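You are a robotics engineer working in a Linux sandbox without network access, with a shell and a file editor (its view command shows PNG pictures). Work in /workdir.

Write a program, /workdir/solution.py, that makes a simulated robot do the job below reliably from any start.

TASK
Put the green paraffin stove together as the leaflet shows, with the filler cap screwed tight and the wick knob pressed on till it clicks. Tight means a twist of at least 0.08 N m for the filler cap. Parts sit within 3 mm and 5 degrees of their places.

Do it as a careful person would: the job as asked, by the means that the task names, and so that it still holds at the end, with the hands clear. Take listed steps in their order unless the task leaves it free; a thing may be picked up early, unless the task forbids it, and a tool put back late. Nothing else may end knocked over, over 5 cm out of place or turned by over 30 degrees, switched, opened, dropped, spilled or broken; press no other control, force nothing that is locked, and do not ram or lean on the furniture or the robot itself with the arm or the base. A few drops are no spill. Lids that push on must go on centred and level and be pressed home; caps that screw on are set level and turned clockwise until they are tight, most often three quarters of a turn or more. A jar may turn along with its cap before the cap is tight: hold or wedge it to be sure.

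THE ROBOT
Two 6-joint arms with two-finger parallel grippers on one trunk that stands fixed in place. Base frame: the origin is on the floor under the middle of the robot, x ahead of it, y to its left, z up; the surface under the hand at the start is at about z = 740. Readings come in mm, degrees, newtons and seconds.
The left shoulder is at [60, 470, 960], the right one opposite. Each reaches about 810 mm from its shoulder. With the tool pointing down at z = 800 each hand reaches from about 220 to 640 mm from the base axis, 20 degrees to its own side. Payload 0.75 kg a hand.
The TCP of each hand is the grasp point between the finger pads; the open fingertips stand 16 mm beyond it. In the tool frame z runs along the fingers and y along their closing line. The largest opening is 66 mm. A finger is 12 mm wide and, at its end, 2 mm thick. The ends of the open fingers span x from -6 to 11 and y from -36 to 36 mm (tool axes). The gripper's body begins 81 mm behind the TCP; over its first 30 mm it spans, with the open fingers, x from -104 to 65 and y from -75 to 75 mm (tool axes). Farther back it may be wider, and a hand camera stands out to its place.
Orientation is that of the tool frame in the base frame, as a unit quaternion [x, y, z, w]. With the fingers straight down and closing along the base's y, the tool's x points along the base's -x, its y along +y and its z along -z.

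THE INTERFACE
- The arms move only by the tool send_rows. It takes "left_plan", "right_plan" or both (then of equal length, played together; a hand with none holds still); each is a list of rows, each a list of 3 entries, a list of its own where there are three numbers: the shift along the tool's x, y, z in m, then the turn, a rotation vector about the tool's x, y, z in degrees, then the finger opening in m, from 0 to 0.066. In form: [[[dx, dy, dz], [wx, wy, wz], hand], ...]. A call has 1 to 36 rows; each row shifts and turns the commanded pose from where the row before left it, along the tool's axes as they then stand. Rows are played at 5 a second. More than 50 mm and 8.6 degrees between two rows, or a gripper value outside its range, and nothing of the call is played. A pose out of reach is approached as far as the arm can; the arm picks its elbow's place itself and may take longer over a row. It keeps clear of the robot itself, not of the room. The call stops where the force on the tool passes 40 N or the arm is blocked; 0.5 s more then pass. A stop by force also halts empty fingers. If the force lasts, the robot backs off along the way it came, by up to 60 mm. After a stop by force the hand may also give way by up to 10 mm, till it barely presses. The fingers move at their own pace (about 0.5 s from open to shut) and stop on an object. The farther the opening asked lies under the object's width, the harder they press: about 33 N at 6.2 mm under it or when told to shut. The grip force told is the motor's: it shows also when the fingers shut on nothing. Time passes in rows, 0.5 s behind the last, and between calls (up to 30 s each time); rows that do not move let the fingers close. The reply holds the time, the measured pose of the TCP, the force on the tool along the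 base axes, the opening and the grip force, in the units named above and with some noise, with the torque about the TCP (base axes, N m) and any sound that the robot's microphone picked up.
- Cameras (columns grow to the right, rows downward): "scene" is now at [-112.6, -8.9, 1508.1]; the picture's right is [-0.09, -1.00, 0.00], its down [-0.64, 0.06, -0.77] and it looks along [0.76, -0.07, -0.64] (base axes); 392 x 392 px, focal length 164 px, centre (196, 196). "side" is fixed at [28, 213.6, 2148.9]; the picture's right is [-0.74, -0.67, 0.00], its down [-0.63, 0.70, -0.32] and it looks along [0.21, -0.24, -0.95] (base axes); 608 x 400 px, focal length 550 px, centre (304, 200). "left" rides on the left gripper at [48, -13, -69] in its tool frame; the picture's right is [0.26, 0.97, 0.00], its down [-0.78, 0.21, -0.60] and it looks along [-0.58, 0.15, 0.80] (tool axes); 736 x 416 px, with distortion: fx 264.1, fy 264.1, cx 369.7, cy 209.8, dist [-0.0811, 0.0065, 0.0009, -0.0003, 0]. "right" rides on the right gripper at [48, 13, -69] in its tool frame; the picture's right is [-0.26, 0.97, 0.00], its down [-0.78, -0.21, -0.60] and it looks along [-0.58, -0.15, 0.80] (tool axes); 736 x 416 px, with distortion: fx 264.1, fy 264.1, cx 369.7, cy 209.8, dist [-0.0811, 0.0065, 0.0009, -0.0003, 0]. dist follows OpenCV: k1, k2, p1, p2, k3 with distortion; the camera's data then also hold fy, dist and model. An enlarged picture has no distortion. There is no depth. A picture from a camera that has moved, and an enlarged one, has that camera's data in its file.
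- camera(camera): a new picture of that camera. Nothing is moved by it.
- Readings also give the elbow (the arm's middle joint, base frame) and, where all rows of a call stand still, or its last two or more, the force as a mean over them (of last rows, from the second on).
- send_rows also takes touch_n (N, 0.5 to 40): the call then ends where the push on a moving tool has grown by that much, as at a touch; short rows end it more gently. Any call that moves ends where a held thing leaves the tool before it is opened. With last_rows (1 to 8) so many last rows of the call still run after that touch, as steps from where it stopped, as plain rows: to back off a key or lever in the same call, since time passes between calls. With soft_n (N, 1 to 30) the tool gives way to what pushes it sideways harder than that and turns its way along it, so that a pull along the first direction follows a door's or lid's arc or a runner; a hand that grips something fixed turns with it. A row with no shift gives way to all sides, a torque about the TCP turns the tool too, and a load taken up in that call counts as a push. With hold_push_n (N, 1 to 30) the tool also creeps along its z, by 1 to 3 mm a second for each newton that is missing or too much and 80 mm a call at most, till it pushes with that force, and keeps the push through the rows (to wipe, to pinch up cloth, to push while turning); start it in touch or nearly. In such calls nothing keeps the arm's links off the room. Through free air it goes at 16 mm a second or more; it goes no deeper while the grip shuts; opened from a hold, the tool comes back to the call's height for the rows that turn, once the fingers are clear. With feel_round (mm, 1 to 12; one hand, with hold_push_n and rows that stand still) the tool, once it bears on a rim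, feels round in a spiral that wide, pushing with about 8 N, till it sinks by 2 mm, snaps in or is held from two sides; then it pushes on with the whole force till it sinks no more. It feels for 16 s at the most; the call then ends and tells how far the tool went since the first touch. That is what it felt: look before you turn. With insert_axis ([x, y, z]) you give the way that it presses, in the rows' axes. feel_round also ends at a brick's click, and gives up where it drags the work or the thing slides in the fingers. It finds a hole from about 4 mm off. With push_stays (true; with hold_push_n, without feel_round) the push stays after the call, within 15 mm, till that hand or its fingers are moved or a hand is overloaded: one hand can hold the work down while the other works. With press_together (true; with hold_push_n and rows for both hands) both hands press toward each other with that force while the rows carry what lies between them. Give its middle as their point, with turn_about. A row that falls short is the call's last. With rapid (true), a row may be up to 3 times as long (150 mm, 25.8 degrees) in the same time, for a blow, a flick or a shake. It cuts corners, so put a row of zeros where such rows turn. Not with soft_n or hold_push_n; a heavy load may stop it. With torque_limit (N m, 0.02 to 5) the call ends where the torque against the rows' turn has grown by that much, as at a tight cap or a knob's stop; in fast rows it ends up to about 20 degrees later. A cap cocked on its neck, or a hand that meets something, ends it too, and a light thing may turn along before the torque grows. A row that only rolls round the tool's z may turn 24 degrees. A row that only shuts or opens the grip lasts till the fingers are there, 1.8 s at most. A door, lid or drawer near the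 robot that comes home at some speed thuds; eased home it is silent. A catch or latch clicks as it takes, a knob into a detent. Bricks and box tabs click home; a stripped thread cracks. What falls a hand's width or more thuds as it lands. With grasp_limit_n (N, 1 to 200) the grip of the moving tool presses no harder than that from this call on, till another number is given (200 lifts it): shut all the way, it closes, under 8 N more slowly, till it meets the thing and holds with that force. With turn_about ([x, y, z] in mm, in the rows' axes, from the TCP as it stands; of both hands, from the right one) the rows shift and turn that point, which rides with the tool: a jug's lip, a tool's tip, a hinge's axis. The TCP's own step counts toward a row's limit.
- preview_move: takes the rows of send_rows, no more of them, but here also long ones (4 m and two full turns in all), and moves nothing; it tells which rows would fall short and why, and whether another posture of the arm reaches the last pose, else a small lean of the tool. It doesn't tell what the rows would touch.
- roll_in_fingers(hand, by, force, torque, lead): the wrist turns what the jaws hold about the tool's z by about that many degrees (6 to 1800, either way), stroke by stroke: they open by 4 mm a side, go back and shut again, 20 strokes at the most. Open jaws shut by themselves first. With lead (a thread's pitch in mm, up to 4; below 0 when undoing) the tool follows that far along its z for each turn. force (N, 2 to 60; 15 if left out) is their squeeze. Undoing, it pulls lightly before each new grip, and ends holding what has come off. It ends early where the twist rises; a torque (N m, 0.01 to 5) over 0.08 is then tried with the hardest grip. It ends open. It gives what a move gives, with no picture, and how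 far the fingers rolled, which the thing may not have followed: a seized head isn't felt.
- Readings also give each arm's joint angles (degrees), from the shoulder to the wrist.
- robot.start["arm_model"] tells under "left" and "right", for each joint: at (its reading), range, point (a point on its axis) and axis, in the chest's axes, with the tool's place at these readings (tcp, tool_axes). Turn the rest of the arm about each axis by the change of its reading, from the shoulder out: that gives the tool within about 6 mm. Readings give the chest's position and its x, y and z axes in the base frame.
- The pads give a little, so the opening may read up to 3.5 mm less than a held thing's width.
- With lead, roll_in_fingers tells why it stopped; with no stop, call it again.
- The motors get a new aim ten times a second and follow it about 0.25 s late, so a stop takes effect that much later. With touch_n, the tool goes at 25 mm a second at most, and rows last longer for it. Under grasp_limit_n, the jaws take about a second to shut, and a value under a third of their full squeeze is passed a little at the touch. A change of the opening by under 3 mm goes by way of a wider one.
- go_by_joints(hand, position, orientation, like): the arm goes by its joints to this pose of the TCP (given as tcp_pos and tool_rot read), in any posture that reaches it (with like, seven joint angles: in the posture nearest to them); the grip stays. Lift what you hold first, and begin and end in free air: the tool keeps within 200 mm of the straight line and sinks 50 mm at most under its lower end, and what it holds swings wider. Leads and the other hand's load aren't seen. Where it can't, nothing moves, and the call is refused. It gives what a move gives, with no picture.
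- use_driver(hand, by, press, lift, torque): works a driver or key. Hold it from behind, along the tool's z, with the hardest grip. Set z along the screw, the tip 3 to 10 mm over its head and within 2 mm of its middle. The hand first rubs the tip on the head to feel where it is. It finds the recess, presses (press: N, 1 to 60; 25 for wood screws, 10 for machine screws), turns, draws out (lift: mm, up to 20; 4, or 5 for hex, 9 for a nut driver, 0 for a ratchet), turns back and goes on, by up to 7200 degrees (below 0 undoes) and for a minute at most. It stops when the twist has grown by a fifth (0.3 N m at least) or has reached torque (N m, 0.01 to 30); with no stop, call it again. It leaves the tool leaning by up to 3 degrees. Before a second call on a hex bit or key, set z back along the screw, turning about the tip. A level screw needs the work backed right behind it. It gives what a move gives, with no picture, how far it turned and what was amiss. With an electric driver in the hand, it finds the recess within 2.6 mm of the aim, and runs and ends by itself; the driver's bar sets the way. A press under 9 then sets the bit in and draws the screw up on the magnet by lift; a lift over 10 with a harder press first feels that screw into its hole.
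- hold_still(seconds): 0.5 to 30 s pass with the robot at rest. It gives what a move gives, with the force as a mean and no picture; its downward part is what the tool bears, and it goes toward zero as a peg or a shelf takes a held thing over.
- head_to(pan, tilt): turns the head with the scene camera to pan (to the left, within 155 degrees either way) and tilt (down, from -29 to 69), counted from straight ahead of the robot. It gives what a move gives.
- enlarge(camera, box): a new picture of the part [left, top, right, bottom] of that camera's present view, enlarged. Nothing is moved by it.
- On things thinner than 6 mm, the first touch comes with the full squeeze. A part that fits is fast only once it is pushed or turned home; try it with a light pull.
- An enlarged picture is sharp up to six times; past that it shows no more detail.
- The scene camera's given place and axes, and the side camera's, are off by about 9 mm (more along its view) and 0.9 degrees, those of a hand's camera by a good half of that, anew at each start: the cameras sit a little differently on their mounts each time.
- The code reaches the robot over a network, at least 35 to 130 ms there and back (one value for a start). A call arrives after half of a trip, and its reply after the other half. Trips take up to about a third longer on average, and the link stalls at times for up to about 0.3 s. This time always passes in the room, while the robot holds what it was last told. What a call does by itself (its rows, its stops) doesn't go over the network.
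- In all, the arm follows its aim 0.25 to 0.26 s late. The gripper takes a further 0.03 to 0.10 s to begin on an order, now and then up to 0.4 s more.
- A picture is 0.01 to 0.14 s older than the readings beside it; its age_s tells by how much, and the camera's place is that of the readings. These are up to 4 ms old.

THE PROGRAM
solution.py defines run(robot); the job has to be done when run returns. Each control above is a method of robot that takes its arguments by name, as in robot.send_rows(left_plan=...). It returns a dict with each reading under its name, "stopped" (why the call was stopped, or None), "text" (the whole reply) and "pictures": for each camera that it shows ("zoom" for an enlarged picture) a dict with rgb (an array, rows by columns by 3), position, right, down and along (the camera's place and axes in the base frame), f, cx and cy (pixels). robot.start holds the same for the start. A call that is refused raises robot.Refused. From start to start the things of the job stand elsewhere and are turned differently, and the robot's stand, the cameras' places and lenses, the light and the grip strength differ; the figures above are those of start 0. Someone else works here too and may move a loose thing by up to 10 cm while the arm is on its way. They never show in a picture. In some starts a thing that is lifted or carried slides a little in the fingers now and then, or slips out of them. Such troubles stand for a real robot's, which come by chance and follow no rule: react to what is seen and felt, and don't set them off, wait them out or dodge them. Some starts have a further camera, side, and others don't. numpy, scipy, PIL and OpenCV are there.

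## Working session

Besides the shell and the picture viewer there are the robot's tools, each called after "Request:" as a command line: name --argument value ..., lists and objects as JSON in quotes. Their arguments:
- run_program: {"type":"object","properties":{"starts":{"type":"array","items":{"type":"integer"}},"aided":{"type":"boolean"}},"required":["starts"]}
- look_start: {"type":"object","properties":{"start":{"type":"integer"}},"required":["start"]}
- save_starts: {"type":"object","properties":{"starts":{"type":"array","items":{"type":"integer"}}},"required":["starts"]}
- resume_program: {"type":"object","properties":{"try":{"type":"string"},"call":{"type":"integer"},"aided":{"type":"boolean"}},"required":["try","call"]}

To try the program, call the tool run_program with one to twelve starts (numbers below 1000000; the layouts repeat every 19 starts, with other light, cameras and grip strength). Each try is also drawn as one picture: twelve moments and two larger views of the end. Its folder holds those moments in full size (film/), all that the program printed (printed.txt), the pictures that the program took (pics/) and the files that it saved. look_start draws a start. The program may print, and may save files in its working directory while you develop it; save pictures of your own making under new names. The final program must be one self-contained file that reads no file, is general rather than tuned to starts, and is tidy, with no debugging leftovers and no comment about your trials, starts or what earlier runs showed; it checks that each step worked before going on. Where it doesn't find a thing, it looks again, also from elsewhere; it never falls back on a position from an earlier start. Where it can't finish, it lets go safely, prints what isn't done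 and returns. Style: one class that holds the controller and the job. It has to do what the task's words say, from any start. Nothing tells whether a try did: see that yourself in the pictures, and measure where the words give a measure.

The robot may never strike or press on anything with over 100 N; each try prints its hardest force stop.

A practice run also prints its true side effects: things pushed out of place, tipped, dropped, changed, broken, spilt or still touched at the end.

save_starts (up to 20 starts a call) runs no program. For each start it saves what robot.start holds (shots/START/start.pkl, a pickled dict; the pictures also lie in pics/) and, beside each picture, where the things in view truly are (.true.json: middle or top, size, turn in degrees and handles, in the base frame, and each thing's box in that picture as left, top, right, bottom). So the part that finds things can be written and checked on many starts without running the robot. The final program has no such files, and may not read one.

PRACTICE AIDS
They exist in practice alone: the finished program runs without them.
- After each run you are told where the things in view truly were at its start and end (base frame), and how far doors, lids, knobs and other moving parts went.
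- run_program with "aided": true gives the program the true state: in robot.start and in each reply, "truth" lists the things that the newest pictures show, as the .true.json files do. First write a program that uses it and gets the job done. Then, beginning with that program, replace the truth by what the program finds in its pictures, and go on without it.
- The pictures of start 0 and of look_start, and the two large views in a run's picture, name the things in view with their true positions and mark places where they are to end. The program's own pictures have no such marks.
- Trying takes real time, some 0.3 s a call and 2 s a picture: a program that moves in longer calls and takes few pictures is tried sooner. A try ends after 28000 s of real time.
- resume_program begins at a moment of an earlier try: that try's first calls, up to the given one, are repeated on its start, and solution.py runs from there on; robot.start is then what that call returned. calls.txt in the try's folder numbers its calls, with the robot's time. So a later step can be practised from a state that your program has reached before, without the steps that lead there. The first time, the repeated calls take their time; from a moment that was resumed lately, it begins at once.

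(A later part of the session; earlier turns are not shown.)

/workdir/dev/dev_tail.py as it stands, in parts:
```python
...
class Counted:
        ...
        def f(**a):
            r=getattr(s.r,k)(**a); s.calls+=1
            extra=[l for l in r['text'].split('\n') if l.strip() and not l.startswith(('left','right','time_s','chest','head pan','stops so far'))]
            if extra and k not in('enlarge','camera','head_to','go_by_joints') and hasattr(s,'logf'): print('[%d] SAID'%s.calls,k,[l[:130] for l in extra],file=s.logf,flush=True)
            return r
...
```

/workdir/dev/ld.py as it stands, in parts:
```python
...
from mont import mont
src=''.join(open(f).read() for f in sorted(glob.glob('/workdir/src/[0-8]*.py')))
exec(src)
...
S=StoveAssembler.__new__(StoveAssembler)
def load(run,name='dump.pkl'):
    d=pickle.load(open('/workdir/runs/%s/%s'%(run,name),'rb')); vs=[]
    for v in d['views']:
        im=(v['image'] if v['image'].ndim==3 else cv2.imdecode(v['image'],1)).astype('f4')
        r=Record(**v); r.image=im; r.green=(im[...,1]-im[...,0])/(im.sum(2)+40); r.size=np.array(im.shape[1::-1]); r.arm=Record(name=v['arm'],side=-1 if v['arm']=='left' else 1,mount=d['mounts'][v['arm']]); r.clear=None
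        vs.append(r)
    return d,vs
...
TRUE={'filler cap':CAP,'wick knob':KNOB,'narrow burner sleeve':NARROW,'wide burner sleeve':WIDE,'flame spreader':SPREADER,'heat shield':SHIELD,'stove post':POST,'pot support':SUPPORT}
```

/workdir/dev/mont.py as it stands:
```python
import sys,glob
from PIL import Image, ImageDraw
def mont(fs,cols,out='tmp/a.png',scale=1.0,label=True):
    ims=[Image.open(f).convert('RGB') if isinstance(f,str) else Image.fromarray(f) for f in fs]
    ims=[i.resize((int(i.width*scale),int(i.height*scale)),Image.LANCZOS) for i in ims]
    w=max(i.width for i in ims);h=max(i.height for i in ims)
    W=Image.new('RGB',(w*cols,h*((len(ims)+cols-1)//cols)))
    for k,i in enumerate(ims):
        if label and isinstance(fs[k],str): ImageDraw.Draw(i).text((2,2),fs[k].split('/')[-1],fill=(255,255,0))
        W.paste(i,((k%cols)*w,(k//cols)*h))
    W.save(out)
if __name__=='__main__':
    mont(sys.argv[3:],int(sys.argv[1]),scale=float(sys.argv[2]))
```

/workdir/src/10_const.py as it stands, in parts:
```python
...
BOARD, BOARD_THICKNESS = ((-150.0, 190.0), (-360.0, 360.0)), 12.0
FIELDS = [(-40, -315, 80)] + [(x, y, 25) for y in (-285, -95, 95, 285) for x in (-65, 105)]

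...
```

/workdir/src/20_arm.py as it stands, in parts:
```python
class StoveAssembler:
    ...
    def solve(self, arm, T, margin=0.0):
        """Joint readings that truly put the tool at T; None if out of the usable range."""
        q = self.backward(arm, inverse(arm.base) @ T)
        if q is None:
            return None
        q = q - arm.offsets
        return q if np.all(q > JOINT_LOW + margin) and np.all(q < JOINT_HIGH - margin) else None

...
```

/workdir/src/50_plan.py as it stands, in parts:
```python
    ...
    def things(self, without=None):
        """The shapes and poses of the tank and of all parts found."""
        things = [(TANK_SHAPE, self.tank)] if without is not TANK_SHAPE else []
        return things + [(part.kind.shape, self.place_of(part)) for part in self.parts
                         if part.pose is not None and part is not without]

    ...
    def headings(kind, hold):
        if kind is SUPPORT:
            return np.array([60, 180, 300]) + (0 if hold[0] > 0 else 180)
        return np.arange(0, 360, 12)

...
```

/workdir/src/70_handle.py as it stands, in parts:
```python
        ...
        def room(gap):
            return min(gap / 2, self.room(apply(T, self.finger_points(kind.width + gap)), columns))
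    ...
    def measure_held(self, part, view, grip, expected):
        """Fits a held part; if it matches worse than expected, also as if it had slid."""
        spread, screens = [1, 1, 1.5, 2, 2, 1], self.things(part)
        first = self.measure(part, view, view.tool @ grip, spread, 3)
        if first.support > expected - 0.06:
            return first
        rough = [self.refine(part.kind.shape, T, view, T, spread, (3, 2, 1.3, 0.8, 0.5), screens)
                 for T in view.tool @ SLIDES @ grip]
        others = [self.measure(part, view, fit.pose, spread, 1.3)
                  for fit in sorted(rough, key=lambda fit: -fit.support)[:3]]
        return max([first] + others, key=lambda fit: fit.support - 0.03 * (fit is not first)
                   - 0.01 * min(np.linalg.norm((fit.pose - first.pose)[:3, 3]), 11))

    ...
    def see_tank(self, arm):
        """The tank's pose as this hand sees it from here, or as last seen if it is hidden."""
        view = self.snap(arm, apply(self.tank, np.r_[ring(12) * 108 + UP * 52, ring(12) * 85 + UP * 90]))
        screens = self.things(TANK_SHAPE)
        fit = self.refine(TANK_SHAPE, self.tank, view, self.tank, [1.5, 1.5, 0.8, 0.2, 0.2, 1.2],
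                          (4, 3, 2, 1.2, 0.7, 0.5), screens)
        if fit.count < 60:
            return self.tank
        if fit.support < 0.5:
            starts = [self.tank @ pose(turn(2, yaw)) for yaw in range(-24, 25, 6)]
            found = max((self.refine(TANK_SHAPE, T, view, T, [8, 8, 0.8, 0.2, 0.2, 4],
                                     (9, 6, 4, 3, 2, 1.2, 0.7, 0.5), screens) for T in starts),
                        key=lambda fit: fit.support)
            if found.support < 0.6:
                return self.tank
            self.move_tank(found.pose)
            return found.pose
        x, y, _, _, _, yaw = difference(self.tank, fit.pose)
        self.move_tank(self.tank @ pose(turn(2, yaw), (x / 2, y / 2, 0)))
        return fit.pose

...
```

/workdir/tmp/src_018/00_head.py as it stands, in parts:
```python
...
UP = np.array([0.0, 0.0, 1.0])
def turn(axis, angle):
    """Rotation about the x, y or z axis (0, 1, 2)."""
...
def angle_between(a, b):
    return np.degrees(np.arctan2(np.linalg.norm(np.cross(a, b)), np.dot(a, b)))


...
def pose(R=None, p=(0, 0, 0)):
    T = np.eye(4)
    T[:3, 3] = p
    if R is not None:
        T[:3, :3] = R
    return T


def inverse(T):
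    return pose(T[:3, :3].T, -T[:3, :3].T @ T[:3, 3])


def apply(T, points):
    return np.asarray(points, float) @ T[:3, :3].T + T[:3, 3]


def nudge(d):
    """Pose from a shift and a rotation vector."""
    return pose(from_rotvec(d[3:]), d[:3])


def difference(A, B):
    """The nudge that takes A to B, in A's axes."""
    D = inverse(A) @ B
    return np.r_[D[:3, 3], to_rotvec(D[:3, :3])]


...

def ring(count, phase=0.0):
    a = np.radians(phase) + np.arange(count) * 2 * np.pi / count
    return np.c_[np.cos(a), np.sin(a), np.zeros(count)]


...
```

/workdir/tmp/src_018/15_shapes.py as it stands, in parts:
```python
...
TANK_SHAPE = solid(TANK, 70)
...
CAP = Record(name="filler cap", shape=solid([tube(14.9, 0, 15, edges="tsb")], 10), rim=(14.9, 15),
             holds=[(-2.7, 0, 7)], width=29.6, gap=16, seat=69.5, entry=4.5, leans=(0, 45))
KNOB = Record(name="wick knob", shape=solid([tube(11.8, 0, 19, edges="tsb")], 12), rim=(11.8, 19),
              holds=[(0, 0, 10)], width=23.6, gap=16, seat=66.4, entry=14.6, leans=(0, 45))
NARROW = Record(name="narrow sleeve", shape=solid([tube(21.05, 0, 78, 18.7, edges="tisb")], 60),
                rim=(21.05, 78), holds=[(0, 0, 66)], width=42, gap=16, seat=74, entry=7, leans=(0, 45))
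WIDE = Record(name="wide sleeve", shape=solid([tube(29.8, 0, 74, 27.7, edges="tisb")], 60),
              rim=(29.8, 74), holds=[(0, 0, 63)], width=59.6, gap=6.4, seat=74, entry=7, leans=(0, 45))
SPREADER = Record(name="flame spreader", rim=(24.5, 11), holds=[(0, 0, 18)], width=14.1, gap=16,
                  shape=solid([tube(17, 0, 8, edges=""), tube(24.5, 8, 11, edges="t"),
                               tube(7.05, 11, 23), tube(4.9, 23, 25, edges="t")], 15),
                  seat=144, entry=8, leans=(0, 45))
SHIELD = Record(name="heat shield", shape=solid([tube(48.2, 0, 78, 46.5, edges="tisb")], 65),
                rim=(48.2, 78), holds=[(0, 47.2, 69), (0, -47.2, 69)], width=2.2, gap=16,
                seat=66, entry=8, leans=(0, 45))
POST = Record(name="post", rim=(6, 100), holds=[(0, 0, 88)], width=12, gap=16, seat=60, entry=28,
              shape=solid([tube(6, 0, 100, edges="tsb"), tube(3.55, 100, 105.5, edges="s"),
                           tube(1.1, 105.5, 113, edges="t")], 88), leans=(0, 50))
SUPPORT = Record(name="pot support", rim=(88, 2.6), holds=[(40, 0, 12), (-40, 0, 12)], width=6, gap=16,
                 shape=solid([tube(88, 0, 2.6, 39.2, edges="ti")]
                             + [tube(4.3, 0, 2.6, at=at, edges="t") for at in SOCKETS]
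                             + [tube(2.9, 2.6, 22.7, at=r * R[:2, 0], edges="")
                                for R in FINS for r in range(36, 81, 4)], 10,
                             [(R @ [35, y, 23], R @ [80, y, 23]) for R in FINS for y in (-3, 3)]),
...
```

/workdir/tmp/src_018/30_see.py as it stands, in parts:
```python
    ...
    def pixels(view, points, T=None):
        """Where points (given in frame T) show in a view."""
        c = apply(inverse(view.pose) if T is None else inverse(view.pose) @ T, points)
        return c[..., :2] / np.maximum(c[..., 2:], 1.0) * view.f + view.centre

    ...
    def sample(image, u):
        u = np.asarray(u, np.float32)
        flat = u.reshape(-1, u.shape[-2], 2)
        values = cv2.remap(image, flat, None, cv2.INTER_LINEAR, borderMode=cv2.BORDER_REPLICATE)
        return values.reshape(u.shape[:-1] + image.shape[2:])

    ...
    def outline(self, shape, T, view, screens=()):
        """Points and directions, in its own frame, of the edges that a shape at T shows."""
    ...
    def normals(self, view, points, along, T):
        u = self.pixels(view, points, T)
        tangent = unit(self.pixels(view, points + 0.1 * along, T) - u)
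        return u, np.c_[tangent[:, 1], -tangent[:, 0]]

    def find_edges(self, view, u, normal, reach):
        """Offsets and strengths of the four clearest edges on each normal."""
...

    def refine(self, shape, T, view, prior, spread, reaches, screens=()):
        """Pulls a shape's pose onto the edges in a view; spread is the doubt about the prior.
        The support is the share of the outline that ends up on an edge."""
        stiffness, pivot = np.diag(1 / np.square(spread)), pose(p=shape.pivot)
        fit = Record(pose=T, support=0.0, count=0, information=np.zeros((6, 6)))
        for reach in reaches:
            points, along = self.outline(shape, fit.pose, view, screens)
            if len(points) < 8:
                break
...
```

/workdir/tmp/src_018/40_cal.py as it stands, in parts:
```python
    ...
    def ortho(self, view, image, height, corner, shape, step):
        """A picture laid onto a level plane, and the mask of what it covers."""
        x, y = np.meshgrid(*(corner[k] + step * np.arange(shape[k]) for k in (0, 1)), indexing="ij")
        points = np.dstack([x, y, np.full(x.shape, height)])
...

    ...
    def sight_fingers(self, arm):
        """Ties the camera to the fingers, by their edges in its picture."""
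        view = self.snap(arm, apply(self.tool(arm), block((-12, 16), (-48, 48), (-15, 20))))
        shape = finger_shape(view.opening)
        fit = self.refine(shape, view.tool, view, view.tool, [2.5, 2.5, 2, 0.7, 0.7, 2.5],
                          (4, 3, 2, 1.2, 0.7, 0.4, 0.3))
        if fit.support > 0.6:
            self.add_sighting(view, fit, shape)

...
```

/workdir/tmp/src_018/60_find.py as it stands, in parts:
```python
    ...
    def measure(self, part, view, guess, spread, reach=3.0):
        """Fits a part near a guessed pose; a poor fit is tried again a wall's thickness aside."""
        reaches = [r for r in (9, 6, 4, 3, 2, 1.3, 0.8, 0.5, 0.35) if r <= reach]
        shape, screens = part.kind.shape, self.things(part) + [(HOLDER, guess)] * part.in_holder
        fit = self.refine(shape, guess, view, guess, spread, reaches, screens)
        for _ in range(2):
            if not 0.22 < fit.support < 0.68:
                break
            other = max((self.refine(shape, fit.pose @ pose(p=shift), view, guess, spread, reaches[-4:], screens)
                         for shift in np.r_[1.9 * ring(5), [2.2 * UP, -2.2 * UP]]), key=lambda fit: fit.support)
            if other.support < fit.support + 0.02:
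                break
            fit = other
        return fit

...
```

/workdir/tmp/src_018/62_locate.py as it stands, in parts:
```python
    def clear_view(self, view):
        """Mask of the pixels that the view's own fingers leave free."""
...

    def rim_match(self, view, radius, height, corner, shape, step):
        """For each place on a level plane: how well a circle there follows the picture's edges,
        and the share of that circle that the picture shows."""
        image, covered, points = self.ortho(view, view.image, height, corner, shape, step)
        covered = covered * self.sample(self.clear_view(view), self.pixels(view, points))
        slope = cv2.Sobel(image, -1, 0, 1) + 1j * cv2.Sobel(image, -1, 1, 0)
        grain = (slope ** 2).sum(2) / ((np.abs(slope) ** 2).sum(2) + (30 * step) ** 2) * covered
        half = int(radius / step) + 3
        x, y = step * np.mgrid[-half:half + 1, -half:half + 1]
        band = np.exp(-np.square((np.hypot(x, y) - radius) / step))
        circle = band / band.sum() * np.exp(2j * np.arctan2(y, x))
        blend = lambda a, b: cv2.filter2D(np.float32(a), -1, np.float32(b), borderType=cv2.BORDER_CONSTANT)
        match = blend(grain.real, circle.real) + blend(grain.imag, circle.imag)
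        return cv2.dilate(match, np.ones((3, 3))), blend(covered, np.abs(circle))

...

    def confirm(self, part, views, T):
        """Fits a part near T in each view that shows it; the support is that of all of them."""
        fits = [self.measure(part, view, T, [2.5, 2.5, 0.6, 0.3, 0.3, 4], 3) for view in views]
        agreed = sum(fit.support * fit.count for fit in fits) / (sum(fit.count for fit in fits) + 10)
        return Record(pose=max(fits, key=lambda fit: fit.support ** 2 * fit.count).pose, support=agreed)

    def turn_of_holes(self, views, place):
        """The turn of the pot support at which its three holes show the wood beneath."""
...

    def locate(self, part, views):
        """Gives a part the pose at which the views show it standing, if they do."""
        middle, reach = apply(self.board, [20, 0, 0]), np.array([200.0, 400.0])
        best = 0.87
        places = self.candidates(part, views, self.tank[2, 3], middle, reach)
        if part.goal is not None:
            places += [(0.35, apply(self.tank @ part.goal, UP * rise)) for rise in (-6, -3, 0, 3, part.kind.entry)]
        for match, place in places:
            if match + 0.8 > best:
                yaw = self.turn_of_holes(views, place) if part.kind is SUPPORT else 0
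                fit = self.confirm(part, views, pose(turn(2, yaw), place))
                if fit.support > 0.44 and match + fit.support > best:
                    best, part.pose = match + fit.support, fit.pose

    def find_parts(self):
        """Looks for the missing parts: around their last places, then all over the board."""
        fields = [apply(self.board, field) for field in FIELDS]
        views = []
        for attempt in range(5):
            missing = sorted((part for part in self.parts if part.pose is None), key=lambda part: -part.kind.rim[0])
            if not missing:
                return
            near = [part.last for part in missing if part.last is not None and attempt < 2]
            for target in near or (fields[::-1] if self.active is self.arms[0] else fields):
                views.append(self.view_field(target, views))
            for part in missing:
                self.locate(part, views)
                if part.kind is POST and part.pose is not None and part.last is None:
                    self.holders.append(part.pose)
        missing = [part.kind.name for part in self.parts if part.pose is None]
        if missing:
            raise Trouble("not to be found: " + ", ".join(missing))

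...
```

View /workdir/tmp/a.png

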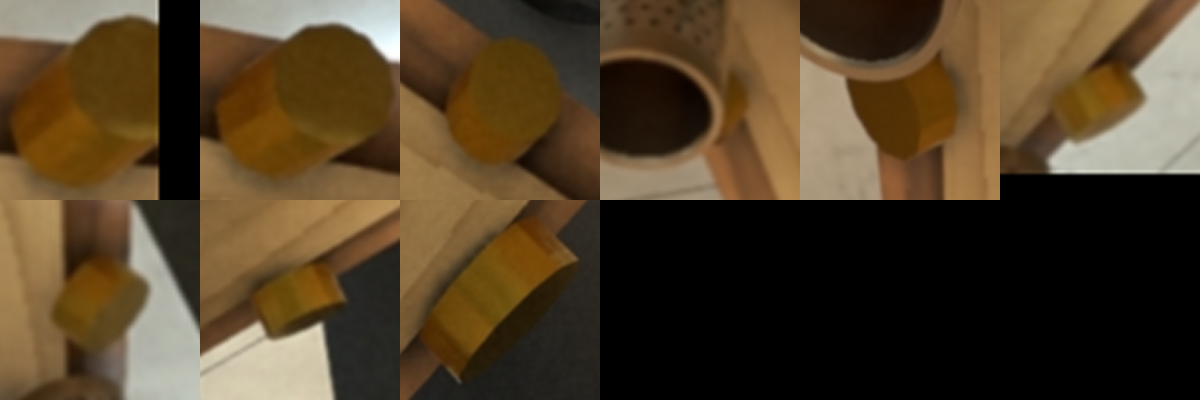

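```bash
cd /workdir; cp -r src tmp/src_019; python3 - <<'EOF'
def sub(f,a,b,n=1):
    s=open('/workdir/src/'+f).read(); assert s.count(a)==n,(f,a,s.count(a)); open('/workdir/src/'+f,'w').write(s.replace(a,b))
s=open('src/30_see.py').read()
s=s[:s.index('    def refine(')]+'''    def edge_rows(self, shape, T, view, reach, screens):
        """For each point of the outline: how it moves with the pose, the edges within reach of
        it and their clarity, and that reach and the noise in pixels."""
        points, along = self.outline(shape, T, view, screens)
        if len(points) < 8:
            return None
        u, normal = self.normals(view, points, along, T)
        scale = view.f / np.linalg.norm(apply(T, points) - view.pose[:3, 3], axis=1)
        window = np.maximum(reach * scale, 1.8)
        offset, strength = self.find_edges(view, u, normal, window.max())
        J = np.stack([((self.pixels(view, points - shape.pivot, T @ pose(p=shape.pivot) @ nudge(e)) - u)
                       * normal).sum(1) / 0.01 for e in 0.01 * np.eye(6)], 1)
        return J, offset, strength / (strength + 12), window, 0.45 + 0.1 * scale

    def refine(self, shape, T, views, prior, spread, reaches, screens=()):
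        """Pulls a shape's pose onto the edges in some views; spread is the doubt about the prior.
        The support is the share of the outline that ends up on an edge."""
        stiffness, pivot = np.diag(1 / np.square(spread)), pose(p=shape.pivot)
        fit = Record(pose=T, support=0.0, count=0, information=np.zeros((6, 6)))
        for reach in reaches:
            rows = list(filter(None, (self.edge_rows(shape, fit.pose, view, reach, screens) for view in views)))
            if not rows:
                break
            J, offset, clarity, window, noise = map(np.concatenate, zip(*rows))
            strayed, d = difference(prior @ pivot, fit.pose @ pivot), np.zeros(6)
            for share in (0.6, 0.45, 0.3, 0.25, 0.2):
                miss = offset - (J @ d)[:, None]
                weight = clarity / (1 + (miss / np.maximum(share * window, noise)[:, None]) ** 2) ** 2
                pick = weight.argmax(1)[:, None]
                weight, found = (np.take_along_axis(v, pick, 1)[:, 0] for v in (weight, offset))
                weighted = J.T * (weight / (2 * noise) ** 2)
                fit.information = weighted @ J
                d = np.linalg.solve(fit.information + stiffness, weighted @ found - stiffness @ strayed)
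            fit.pose = fit.pose @ pivot @ nudge(d) @ inverse(pivot)
            on_edge = (np.abs(offset - (J @ d)[:, None]) < 1.5 * noise[:, None]) * np.minimum(2.5 * clarity, 1)
            fit.support, fit.count = on_edge.max(1).mean(), len(J)
        return fit
'''
open('src/30_see.py','w').write(s)
sub('40_cal.py','self.refine(TANK_SHAPE, T, view, T,','self.refine(TANK_SHAPE, T, [view], T,')
sub('40_cal.py','self.refine(shape, view.tool, view, view.tool,','self.refine(shape, view.tool, [view], view.tool,')
sub('70_handle.py','self.refine(part.kind.shape, T, view, T,','self.refine(part.kind.shape, T, [view], T,')
sub('70_handle.py','self.refine(TANK_SHAPE, self.tank, view, self.tank,','self.refine(TANK_SHAPE, self.tank, [view], self.tank,')
sub('70_handle.py','self.refine(TANK_SHAPE, T, view, T,','self.refine(TANK_SHAPE, T, [view], T,')
sub('60_find.py','''        """Fits a part near a guessed pose; a poor fit is tried again a wall's thickness aside."""
''','''        """Fits a part near a guessed pose, with this doubt along and about the base axes; a poor
        fit is tried again a wall's thickness aside."""
        spread = np.sqrt(np.square(spread).reshape(2, 3) @ guess[:3, :3] ** 2).ravel()
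''')
sub('60_find.py','self.refine(shape, guess, view, guess,','self.refine(shape, guess, [view], guess,')
sub('60_find.py','@ pose(p=shift), view, guess,','@ pose(p=shift), [view], guess,')
sub('00_head.py','''def ring(count''','''def tilt(T):
    return angle_between(T[:3, 2], UP)


def tipped(heading, angle, point, along):
    """Pose of a part tipped towards a heading, with a point this far along its axis."""
    return pose(turn(2, heading) @ turn(1, angle), point) @ pose(p=-UP * along)


def ring(count''')
s=open('src/62_locate.py').read()
a=s.index('    def rim_match('); b=s.index('    def confirm(')
s=s[:a]+'''    def edge_field(self, view, height, corner, shape, step):
        """A picture's edges on a level plane, as complex numbers with twice their normals'
        angles, and the mask of what the picture shows of that plane."""
        image, covered, points = self.ortho(view, view.image, height, corner, shape, step)
        covered = covered * self.sample(self.clear_view(view), self.pixels(view, points))
        slope = cv2.Sobel(image, -1, 0, 1) + 1j * cv2.Sobel(image, -1, 1, 0)
        return (slope ** 2).sum(2) / ((np.abs(slope) ** 2).sum(2) + (30 * step) ** 2) * covered, covered

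    @staticmethod
    def stencil(kind, heading, step):
        """Such a field for a part seen from above: its rim, or its outline if it lies along a heading."""
        radius, length = kind.rim
        half = int((radius if heading is None else np.hypot(radius, length / 2)) / step) + 3
        x, y = step * np.mgrid[-half:half + 1, -half:half + 1]
        near = lambda distance: np.exp(-np.square(distance / step))
        if heading is None:
            band = near(np.hypot(x, y) - radius) * np.exp(2j * np.arctan2(y, x))
        else:
            axis = np.exp(1j * np.radians(heading))
            along, across = np.abs(((x + 1j * y) / axis).real), np.abs(((x + 1j * y) / axis).imag)
            band = (near(along - length / 2) * (across < radius)
                    - near(across - radius) * (along < length / 2)) * axis ** 2
        return band / np.abs(band).sum()

    def candidates(self, part, views, height, headings=(None,)):
        """The free places on a level plane where a part's stencils match best: score, place, heading."""
        radius = part.kind.rim[0]
        step = 2.0 if len(headings) > 1 else 1.0 if radius < 20 else 1.5
        corner = apply(self.board, [20, 0, 0])[:2] - SEARCHED - radius
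        shape = tuple((2 * (SEARCHED + radius) / step).astype(int))
        stencils = [self.stencil(part.kind, heading, step) for heading in headings]
        blend = lambda a, b: cv2.filter2D(np.float32(a), -1, np.float32(b), borderType=cv2.BORDER_CONSTANT)
        total, weight = np.zeros((len(headings), *shape)), np.full((len(headings), *shape), 0.35)
        for view in views:
            field, covered = self.edge_field(view, height, corner, shape, step)
            x, y = np.meshgrid(*(corner[k] + step * np.arange(shape[k]) - view.pose[k, 3] for k in (0, 1)),
                               indexing="ij")
            steep = 1 / (1 + (x ** 2 + y ** 2) / (view.pose[2, 3] - height) ** 2) ** 2
            for k, stencil in enumerate(stencils):
                match = blend(field.real, stencil.real) + blend(field.imag, stencil.imag)
                total[k] += steep * cv2.dilate(match, np.ones((3, 3)))
                weight[k] += steep * blend(covered, np.abs(stencil))
        score = cv2.GaussianBlur((total / weight).max(0), (0, 0), 0.7)
        peaks = np.argwhere((score == cv2.dilate(score, np.ones((9, 9)))) & (score > 0.12))
        columns, found = self.columns(self.things(part)), []
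        for i, j in sorted(peaks, key=lambda peak: -score[tuple(peak)]):
            place = np.r_[corner + step * np.array([i, j]), height]
            foot = np.r_[radius * ring(12), [UP]] + np.r_[place[:2], self.tank[2, 3] - 10]
            if len(found) < 10 and self.room(foot, columns) > -4:
                found.append((score[i, j], place, headings[(total[:, i, j] / weight[:, i, j]).argmax()]))
        return found

'''+s[b:]
a=s.index('    def locate('); b=s.index('    def find_parts(')
s=s[:a]+'''    def locate(self, part, views):
        """Gives a part the pose at which the views show it standing, if they do."""
        top, best = UP * part.kind.rim[1], 0.87
        places = [(match, place - top) for match, place, _ in self.candidates(part, views, self.tank[2, 3] + top[2])]
        if part.goal is not None:
            places += [(0.35, apply(self.tank @ part.goal, UP * rise)) for rise in (-6, -3, 0, 3, part.kind.entry)]
        for match, place in places:
            if match + 0.8 > best:
                yaw = self.turn_of_holes(views, place) if part.kind is SUPPORT else 0
                fit = self.confirm(part, views, pose(turn(2, yaw), place))
                if fit.support > 0.44 and match + fit.support > best:
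                    best, part.pose = match + fit.support, fit.pose

    def locate_fallen(self, part, views):
        """Gives a part the pose at which the views show it lying or leaning, if they do."""
        (radius, length), floor, guesses = part.kind.rim, self.tank[2, 3], []
        for level in (floor, floor - BOARD_THICKNESS) if part.kind not in (SPREADER, SUPPORT) else ():
            for _, place, heading in self.candidates(part, views, level + radius, range(0, 180, 6))[:4]:
                guesses += [tipped(heading + end, 90, place, length / 2) for end in (0, 180)]
        for _, place, _ in self.candidates(part, views, floor + length - 4)[:5] if length < 20 else ():
            guesses += [tipped(heading, 25, place, length) for heading in range(0, 360, 60)]
        fits = [self.refine(part.kind.shape, T, views, T, [4, 4, 4, 10, 10, 1], (6, 5, 4, 3, 2, 1.5, 1),
                            self.things(part)) for T in guesses]
        fits = sorted(fits, key=lambda fit: -fit.support * fit.count / (fit.count + 60))[:4]
        best = max((self.confirm(part, views, fit.pose) for fit in fits), key=lambda fit: fit.support, default=None)
        if best is not None and best.support > 0.55:
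            part.pose = best.pose

'''+s[b:]
open('src/62_locate.py','w').write(s)
sub('10_const.py','FIELDS = ','SEARCHED = np.array([215.0, 440.0])\nFIELDS = ')
EOF
cat > dev/chk_fall.py <<'EOF'
exec(open('dev/ld.py').read())
import time
def conf(self,*a):
    r=StoveAssembler.confirm(self,*a); self.f.append(r); return r
S.__class__=type('X',(StoveAssembler,),dict(confirm=conf))
N=int(sys.argv[1])
for run in sys.argv[2:]:
    d,vs=load(run); sv=[v for v in vs if v.tag][:N]; tr=d['truth']; tr0=tr['start'] if isinstance(tr,dict) else tr; tr=tr['end'] if isinstance(tr,dict) else tr
    S.tank=S.board=d['tank']; S.arms=[]; S.holders=[]; S.parts=[Record(kind=k,pose=None,goal=None,in_holder=k is POST) for k in (SUPPORT,SHIELD,WIDE,SPREADER,NARROW,CAP,KNOB,POST,POST,POST)]
    off=S.tank[:3,3]-[*next(t for t in tr0 if t['name']=='stove tank')['centre'][:2],752]; S.f=[]
    for part in S.parts: S.locate(part,sv)
    def err(part,T):
        c=apply(T,UP*max(t.high for t in part.kind.shape.tubes)/2); t=min((t for t in tr if TRUE.get(t['name']) is part.kind),key=lambda t:np.linalg.norm(t['centre']+off-c))
        return np.linalg.norm(t['centre']+off-c),t
    for part in S.parts:
        if part.pose is not None:
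            e,t=err(part,part.pose)
            if e>6 or t['tilt']>10: print(run,'WRONG standing',part.kind.name,e,t['tilt'])
    for part in S.parts:
        if part.pose is None:
            S.f=[]; part.in_holder=False; t0=time.time(); S.locate_fallen(part,sv)
            print(run,part.kind.name,'%.0fs'%(time.time()-t0),'FOUND' if part.pose is not None else 'missed',' | '.join('%.2f e%.0f t%.0f/%d h%.0f'%(f.support,err(part,f.pose)[0],tilt(f.pose),err(part,f.pose)[1]['tilt'],np.degrees(np.arctan2(f.pose[1,2],f.pose[0,2]))) for f in S.f),flush=True)
EOF
timeout 550 python3 dev/chk_fall.py 9 020_start0 020_start3 019_start37 > tmp/m1.txt 2>&1 & timeout 550 python3 dev/chk_fall.py 9 020_start9 020_start12 > tmp/m2.txt 2>&1; wait; cat tmp/m1.txt tmp/m2.txt
```

```text
020_start0 wide sleeve 12s FOUND 0.59 e325 t99/90 h-0 | 0.50 e322 t81/90 h180 | 0.79 e83 t89/90 h-90 | 0.44 e665 t90/90 h180
020_start0 narrow sleeve 13s missed 0.45 e522 t89/90 h-91 | 0.44 e417 t95/90 h91 | 0.36 e521 t88/90 h90 | 0.38 e577 t77/90 h-90
020_start3 narrow sleeve 11s FOUND 0.74 e606 t91/90 h90 | 0.66 e606 t89/90 h-90 | 0.49 e328 t93/90 h-91 | 0.65 e602 t91/90 h90
020_start3 post 12s FOUND 0.55 e121 t91/0 h90 | 0.54 e120 t95/0 h-91 | 0.56 e117 t81/0 h-89 | 0.52 e118 t85/0 h89
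019_start37 filler cap 17s FOUND 0.77 e1 t32/32 h179 | 0.62 e435 t79/32 h-90 | 0.62 e435 t101/32 h90 | 0.73 e453 t78/32 h-90
020_start9 WRONG standing wick knob 2.606513340709488 88
020_start9 wide sleeve 11s FOUND 0.64 e2 t92/90 h-161 | 0.64 e506 t93/90 h-180 | 0.68 e119 t89/90 h90 | 0.43 e265 t91/90 h-90
020_start9 narrow sleeve 11s FOUND 0.59 e348 t87/90 h90 | 0.59 e347 t94/90 h-90 | 0.40 e251 t87/90 h90 | 0.43 e250 t92/90 h-90
020_start9 post 12s FOUND 0.63 e115 t81/0 h-89 | 0.57 e85 t89/0 h1 | 0.52 e78 t89/0 h-180 | 0.56 e93 t89/0 h-180
020_start9 post 13s FOUND 0.61 e85 t89/0 h1 | 0.61 e93 t89/0 h180 | 0.52 e78 t89/0 h-180 | 0.49 e82 t95/0 h-177
020_start12 post 12s missed 0.55 e114 t82/0 h-88 | 0.54 e118 t90/0 h91 | 0.53 e117 t94/0 h-90 | 0.51 e115 t85/0 h90
```

```bash
cd /workdir; python3 - <<'EOF'
def sub(f,a,b,n=1):
    s=open('/workdir/src/'+f).read(); assert s.count(a)==n,(f,a,s.count(a)); open('/workdir/src/'+f,'w').write(s.replace(a,b))
s=open('src/62_locate.py').read()
a=s.index('    @staticmethod\n    def stencil('); b=s.index('    def candidates(')
s=s[:a]+'''    @staticmethod
    def stencil(kind, heading, step):
        """Such a field for a part seen from above: its rim, or its outline if it lies along a
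        heading.  Edges that run on past the ends of that outline count against it."""
        radius, length = kind.rim
        half = int((radius if heading is None else np.hypot(radius, length + 5)) / step) + 3
        x, y = step * np.mgrid[-half:half + 1, -half:half + 1]
        near = lambda distance: np.exp(-np.square(distance / step))
        if heading is None:
            band = near(np.hypot(x, y) - radius) * np.exp(2j * np.arctan2(y, x))
        else:
            axis = np.exp(1j * np.radians(heading))
            along, across = np.abs(((x + 1j * y) / axis).real), np.abs(((x + 1j * y) / axis).imag)
            sides = near(across - radius) * (1.0 * (along < length / 2) - (np.abs(along - 0.75 * length - 5) < length / 4))
            band = (near(along - length / 2) * (across < radius) - sides) * axis ** 2
        return band / np.abs(band).sum()

'''+s[b:]
open('src/62_locate.py','w').write(s)
sub('62_locate.py','(score > 0.12))','(score > 0.08))')
EOF
cat > tmp/t.py <<'EOF'
exec(open('dev/ld.py').read())
for run in sys.argv[2:]:
    d,vs=load(run); sv=[v for v in vs if v.tag][:int(sys.argv[1])]; tr=d['truth']; tr0=tr['start']; tr=tr['end']
    S.tank=S.board=d['tank']; S.arms=[]; S.holders=[]; off=S.tank[:3,3]-[*next(t for t in tr0 if t['name']=='stove tank')['centre'][:2],752]
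    S.parts=[Record(kind=TRUE[t['name']],pose=None if t['tilt']>10 else pose(p=np.r_[t['centre'][:2],752]+off),t=t,in_holder=False) for t in tr]
    for p in S.parts:
        if p.pose is None:
            c=S.candidates(p,sv,S.tank[2,3]+p.kind.rim[0],range(0,180,6))
            print(run,p.kind.name,' '.join('%.2f/%d%s'%(m,h,'*%.0f'%e if e<20 else '') for m,x,h in c for e in [np.linalg.norm(x-p.t['centre']-off)]),flush=True)
EOF
timeout 550 python3 tmp/t.py 9 020_start0 020_start3 020_start12 > tmp/m1.txt 2>&1 & timeout 550 python3 tmp/t.py 9 020_start9 > tmp/m2.txt 2>&1; wait; cat tmp/m1.txt tmp/m2.txt
```

```text
020_start0 narrow sleeve 0.33/0 0.31/0 0.31/0 0.30/0 0.30/6 0.29/0 0.29/0 0.28/0 0.27/174 0.27/6
020_start0 wide sleeve 0.32/0 0.31/0 0.31/0 0.31/0 0.31/0 0.30/0 0.30/0 0.29/0 0.29/0 0.29/0
020_start3 narrow sleeve 0.36/0 0.35/0 0.34/0 0.32/0 0.32/0 0.32/0 0.31/0 0.31/0 0.30/0 0.29/0
020_start3 post 0.34/48*2 0.28/90 0.27/96 0.26/72 0.25/102 0.24/174 0.23/174 0.23/162 0.23/96 0.22/90
020_start12 post 0.35/18*10 0.27/114 0.26/6 0.24/90 0.23/84 0.23/90 0.23/96 0.22/96 0.22/174 0.22/90
020_start9 narrow sleeve 0.33/18 0.30/0 0.29/0 0.29/0 0.28/0 0.28/0 0.27/90 0.27/96 0.26/0 0.26/0
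020_start9 wide sleeve 0.34/18*3 0.33/0 0.32/0 0.32/0 0.31/0 0.31/0 0.29/0 0.29/174 0.27/0 0.27/0
020_start9 post 0.38/0*3 0.33/0 0.30/90 0.30/18 0.28/18 0.28/0 0.26/90 0.26/6 0.26/84 0.25/18
020_start9 wick knob 0.45/18*2 0.43/0 0.35/90 0.33/6 0.33/0 0.33/6 0.31/84 0.31/0 0.30/0 0.30/114
```

```bash
cd /workdir; cat > tmp/t.py <<'EOF'
exec(open('dev/ld.py').read())
var=sys.argv[1]
def stencil(kind, heading, step):
    radius, length = kind.rim
    half = int(np.hypot(radius+8, length + 5) / step) + 3
    x, y = step * np.mgrid[-half:half + 1, -half:half + 1]
    near = lambda d: np.exp(-np.square(d / step)) - (np.exp(-np.square(d / step/3))/3 if 'z' in var else 0)
    axis = np.exp(1j * np.radians(heading))
    along, across = np.abs(((x + 1j * y) / axis).real), np.abs(((x + 1j * y) / axis).imag)
    sides = near(across - radius*1.03) * (1.0 * (along < length / 2) - 0.7*(np.abs(along - 0.75 * length - 5) < length / 4))
    band = (near(along - length / 2) * (across < radius)*('e' in var) - sides) * axis ** 2
    return band / np.abs(band).sum()
S.stencil=stencil
for run in sys.argv[2:]:
    d,vs=load(run); sv=[v for v in vs if v.tag][:9]; tr=d['truth']; tr0=tr['start']; tr=tr['end']
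    S.tank=S.board=d['tank']; S.arms=[]; S.holders=[]; off=S.tank[:3,3]-[*next(t for t in tr0 if t['name']=='stove tank')['centre'][:2],752]
    S.parts=[Record(kind=TRUE[t['name']],pose=None if t['tilt']>10 else pose(p=np.r_[t['centre'][:2],752]+off),t=t,in_holder=False) for t in tr]
    for p in S.parts:
        if p.pose is None:
            c=S.candidates(p,sv,S.tank[2,3]+p.kind.rim[0],range(0,180,6))
            print(var,run[4:],p.kind.name[:6],' '.join('%.2f/%d%s'%(m,h,'*%.0f'%e if e<20 else '') for m,x,h in c for e in [np.linalg.norm(x-p.t['centre']-off)]),flush=True)
EOF
R="020_start0 020_start3 020_start9 020_start12"
(timeout 250 python3 tmp/t.py n $R; timeout 250 python3 tmp/t.py ze $R) > tmp/m1.txt 2>&1 & timeout 550 python3 tmp/t.py z $R > tmp/m2.txt 2>&1; wait; cat tmp/m1.txt tmp/m2.txt
```

```text
n start0 narrow 0.30/174 0.28/0 0.28/78 0.28/18 0.27/96 0.27/174 0.27/6 0.27/102 0.27/84 0.27/96
n start0 wide s 0.30/174 0.29/6 0.29/174 0.28/0 0.27/174 0.26/0 0.26/96 0.26/162 0.26/0 0.26/168
n start3 narrow 0.36/90 0.33/174 0.32/0 0.31/96 0.31/84 0.30/96 0.30/0 0.29/30 0.29/96 0.29/48
n start3 post 0.40/42*4 0.31/90 0.31/72 0.30/96 0.30/102 0.30/6 0.30/84 0.30/84 0.29/90 0.29/90
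n start9 narrow 0.37/18 0.33/0 0.33/0*13 0.30/96 0.30/96 0.30/96 0.29/96 0.29/0 0.28/84 0.28/96
n start9 wide s 0.37/18*3 0.32/90 0.30/168 0.29/0 0.29/84 0.28/0 0.28/0 0.28/6 0.27/90 0.27/96
n start9 post 0.48/0*2 0.39/90 0.37/0 0.33/6 0.31/96 0.31/18 0.29/96 0.28/78 0.27/84 0.27/18
n start9 wick k 0.49/18*2 0.41/0 0.39/90 0.37/90 0.37/90 0.35/78 0.35/132 0.35/12 0.35/156 0.35/18
n start12 post 0.40/18*10 0.34/90 0.33/6 0.32/90 0.31/90 0.30/96 0.29/114 0.27/6 0.27/90 0.27/96
ze start0 narrow 0.12/0 0.12/138 0.12/0 0.11/0 0.11/0 0.11/0 0.11/90 0.10/0 0.10/0 0.10/90
ze start0 wide s 0.13/138*2 0.13/0 0.12/0 0.12/0 0.11/84 0.11/0 0.11/0 0.11/48 0.11/0 0.10/0
ze start3 narrow 0.12/0 0.12/0 0.12/96 0.12/0 0.12/0 0.12/0 0.11/0 0.11/0 0.11/90 0.11/0
ze start3 post 0.14/90 0.13/90 0.13/90 0.12/90 0.12/0 0.12/174 0.12/174 0.12/90 0.11/6 0.11/174
ze start9 narrow 0.12/90 0.12/96 0.11/90 0.11/6 0.10/84 0.10/6 0.10/90 0.10/96 0.10/96 0.10/84
ze start9 wide s 0.13/18*3 0.12/90 0.11/6 0.11/90 0.10/0 0.10/0 0.10/90 0.10/96 0.10/96 0.10/6
ze start9 post 0.16/90 0.13/6 0.13/0 0.13/6 0.13/0*10 0.13/90 0.13/6 0.12/96 0.12/0*7 0.11/96
ze start9 wick k 0.19/18*4 0.16/12 0.16/84 0.16/90 0.16/168 0.16/84 0.15/90 0.15/90 0.15/0 0.15/66
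ze start12 post 0.14/90 0.14/90 0.14/90 0.13/90 0.13/90 0.12/6 0.12/90 0.12/6 0.12/6 0.12/90
z start0 narrow 0.12/90 0.11/90 0.11/84 0.11/84 0.11/84 0.10/96 0.10/96 0.10/84 0.10/84 0.10/48
z start0 wide s 0.13/90 0.13/48 0.12/84 0.12/84 0.12/84 0.12/96 0.12/84 0.12/96 0.11/90 0.11/96
z start3 narrow 0.14/84 0.12/84 0.12/84 0.12/96 0.12/84 0.12/84 0.12/90 0.12/90 0.11/96 0.11/84
z start3 post 0.14/90 0.14/90 0.13/174 0.12/0 0.12/90 0.12/90 0.11/6 0.11/6 0.11/96 0.11/174
z start9 narrow 0.13/96 0.12/84 0.12/96 0.12/84 0.11/6 0.11/96 0.11/90 0.11/84 0.11/6 0.10/84
z start9 wide s 0.13/96 0.13/84 0.13/84 0.13/84 0.12/96 0.12/96 0.12/90 0.12/96 0.12/84 0.12/6
z start9 post 0.16/90 0.13/6 0.13/6 0.13/0 0.13/6 0.13/96 0.13/0*3 0.12/6 0.12/90 0.12/96
z start9 wick k 0.18/90 0.18/78 0.18/90 0.16/78 0.16/90 0.16/84 0.16/90 0.16/102 0.16/90 0.15/90
z start12 post 0.14/90 0.13/90 0.13/90 0.13/90 0.13/90 0.12/6 0.12/90 0.12/90 0.12/6 0.12/6
```

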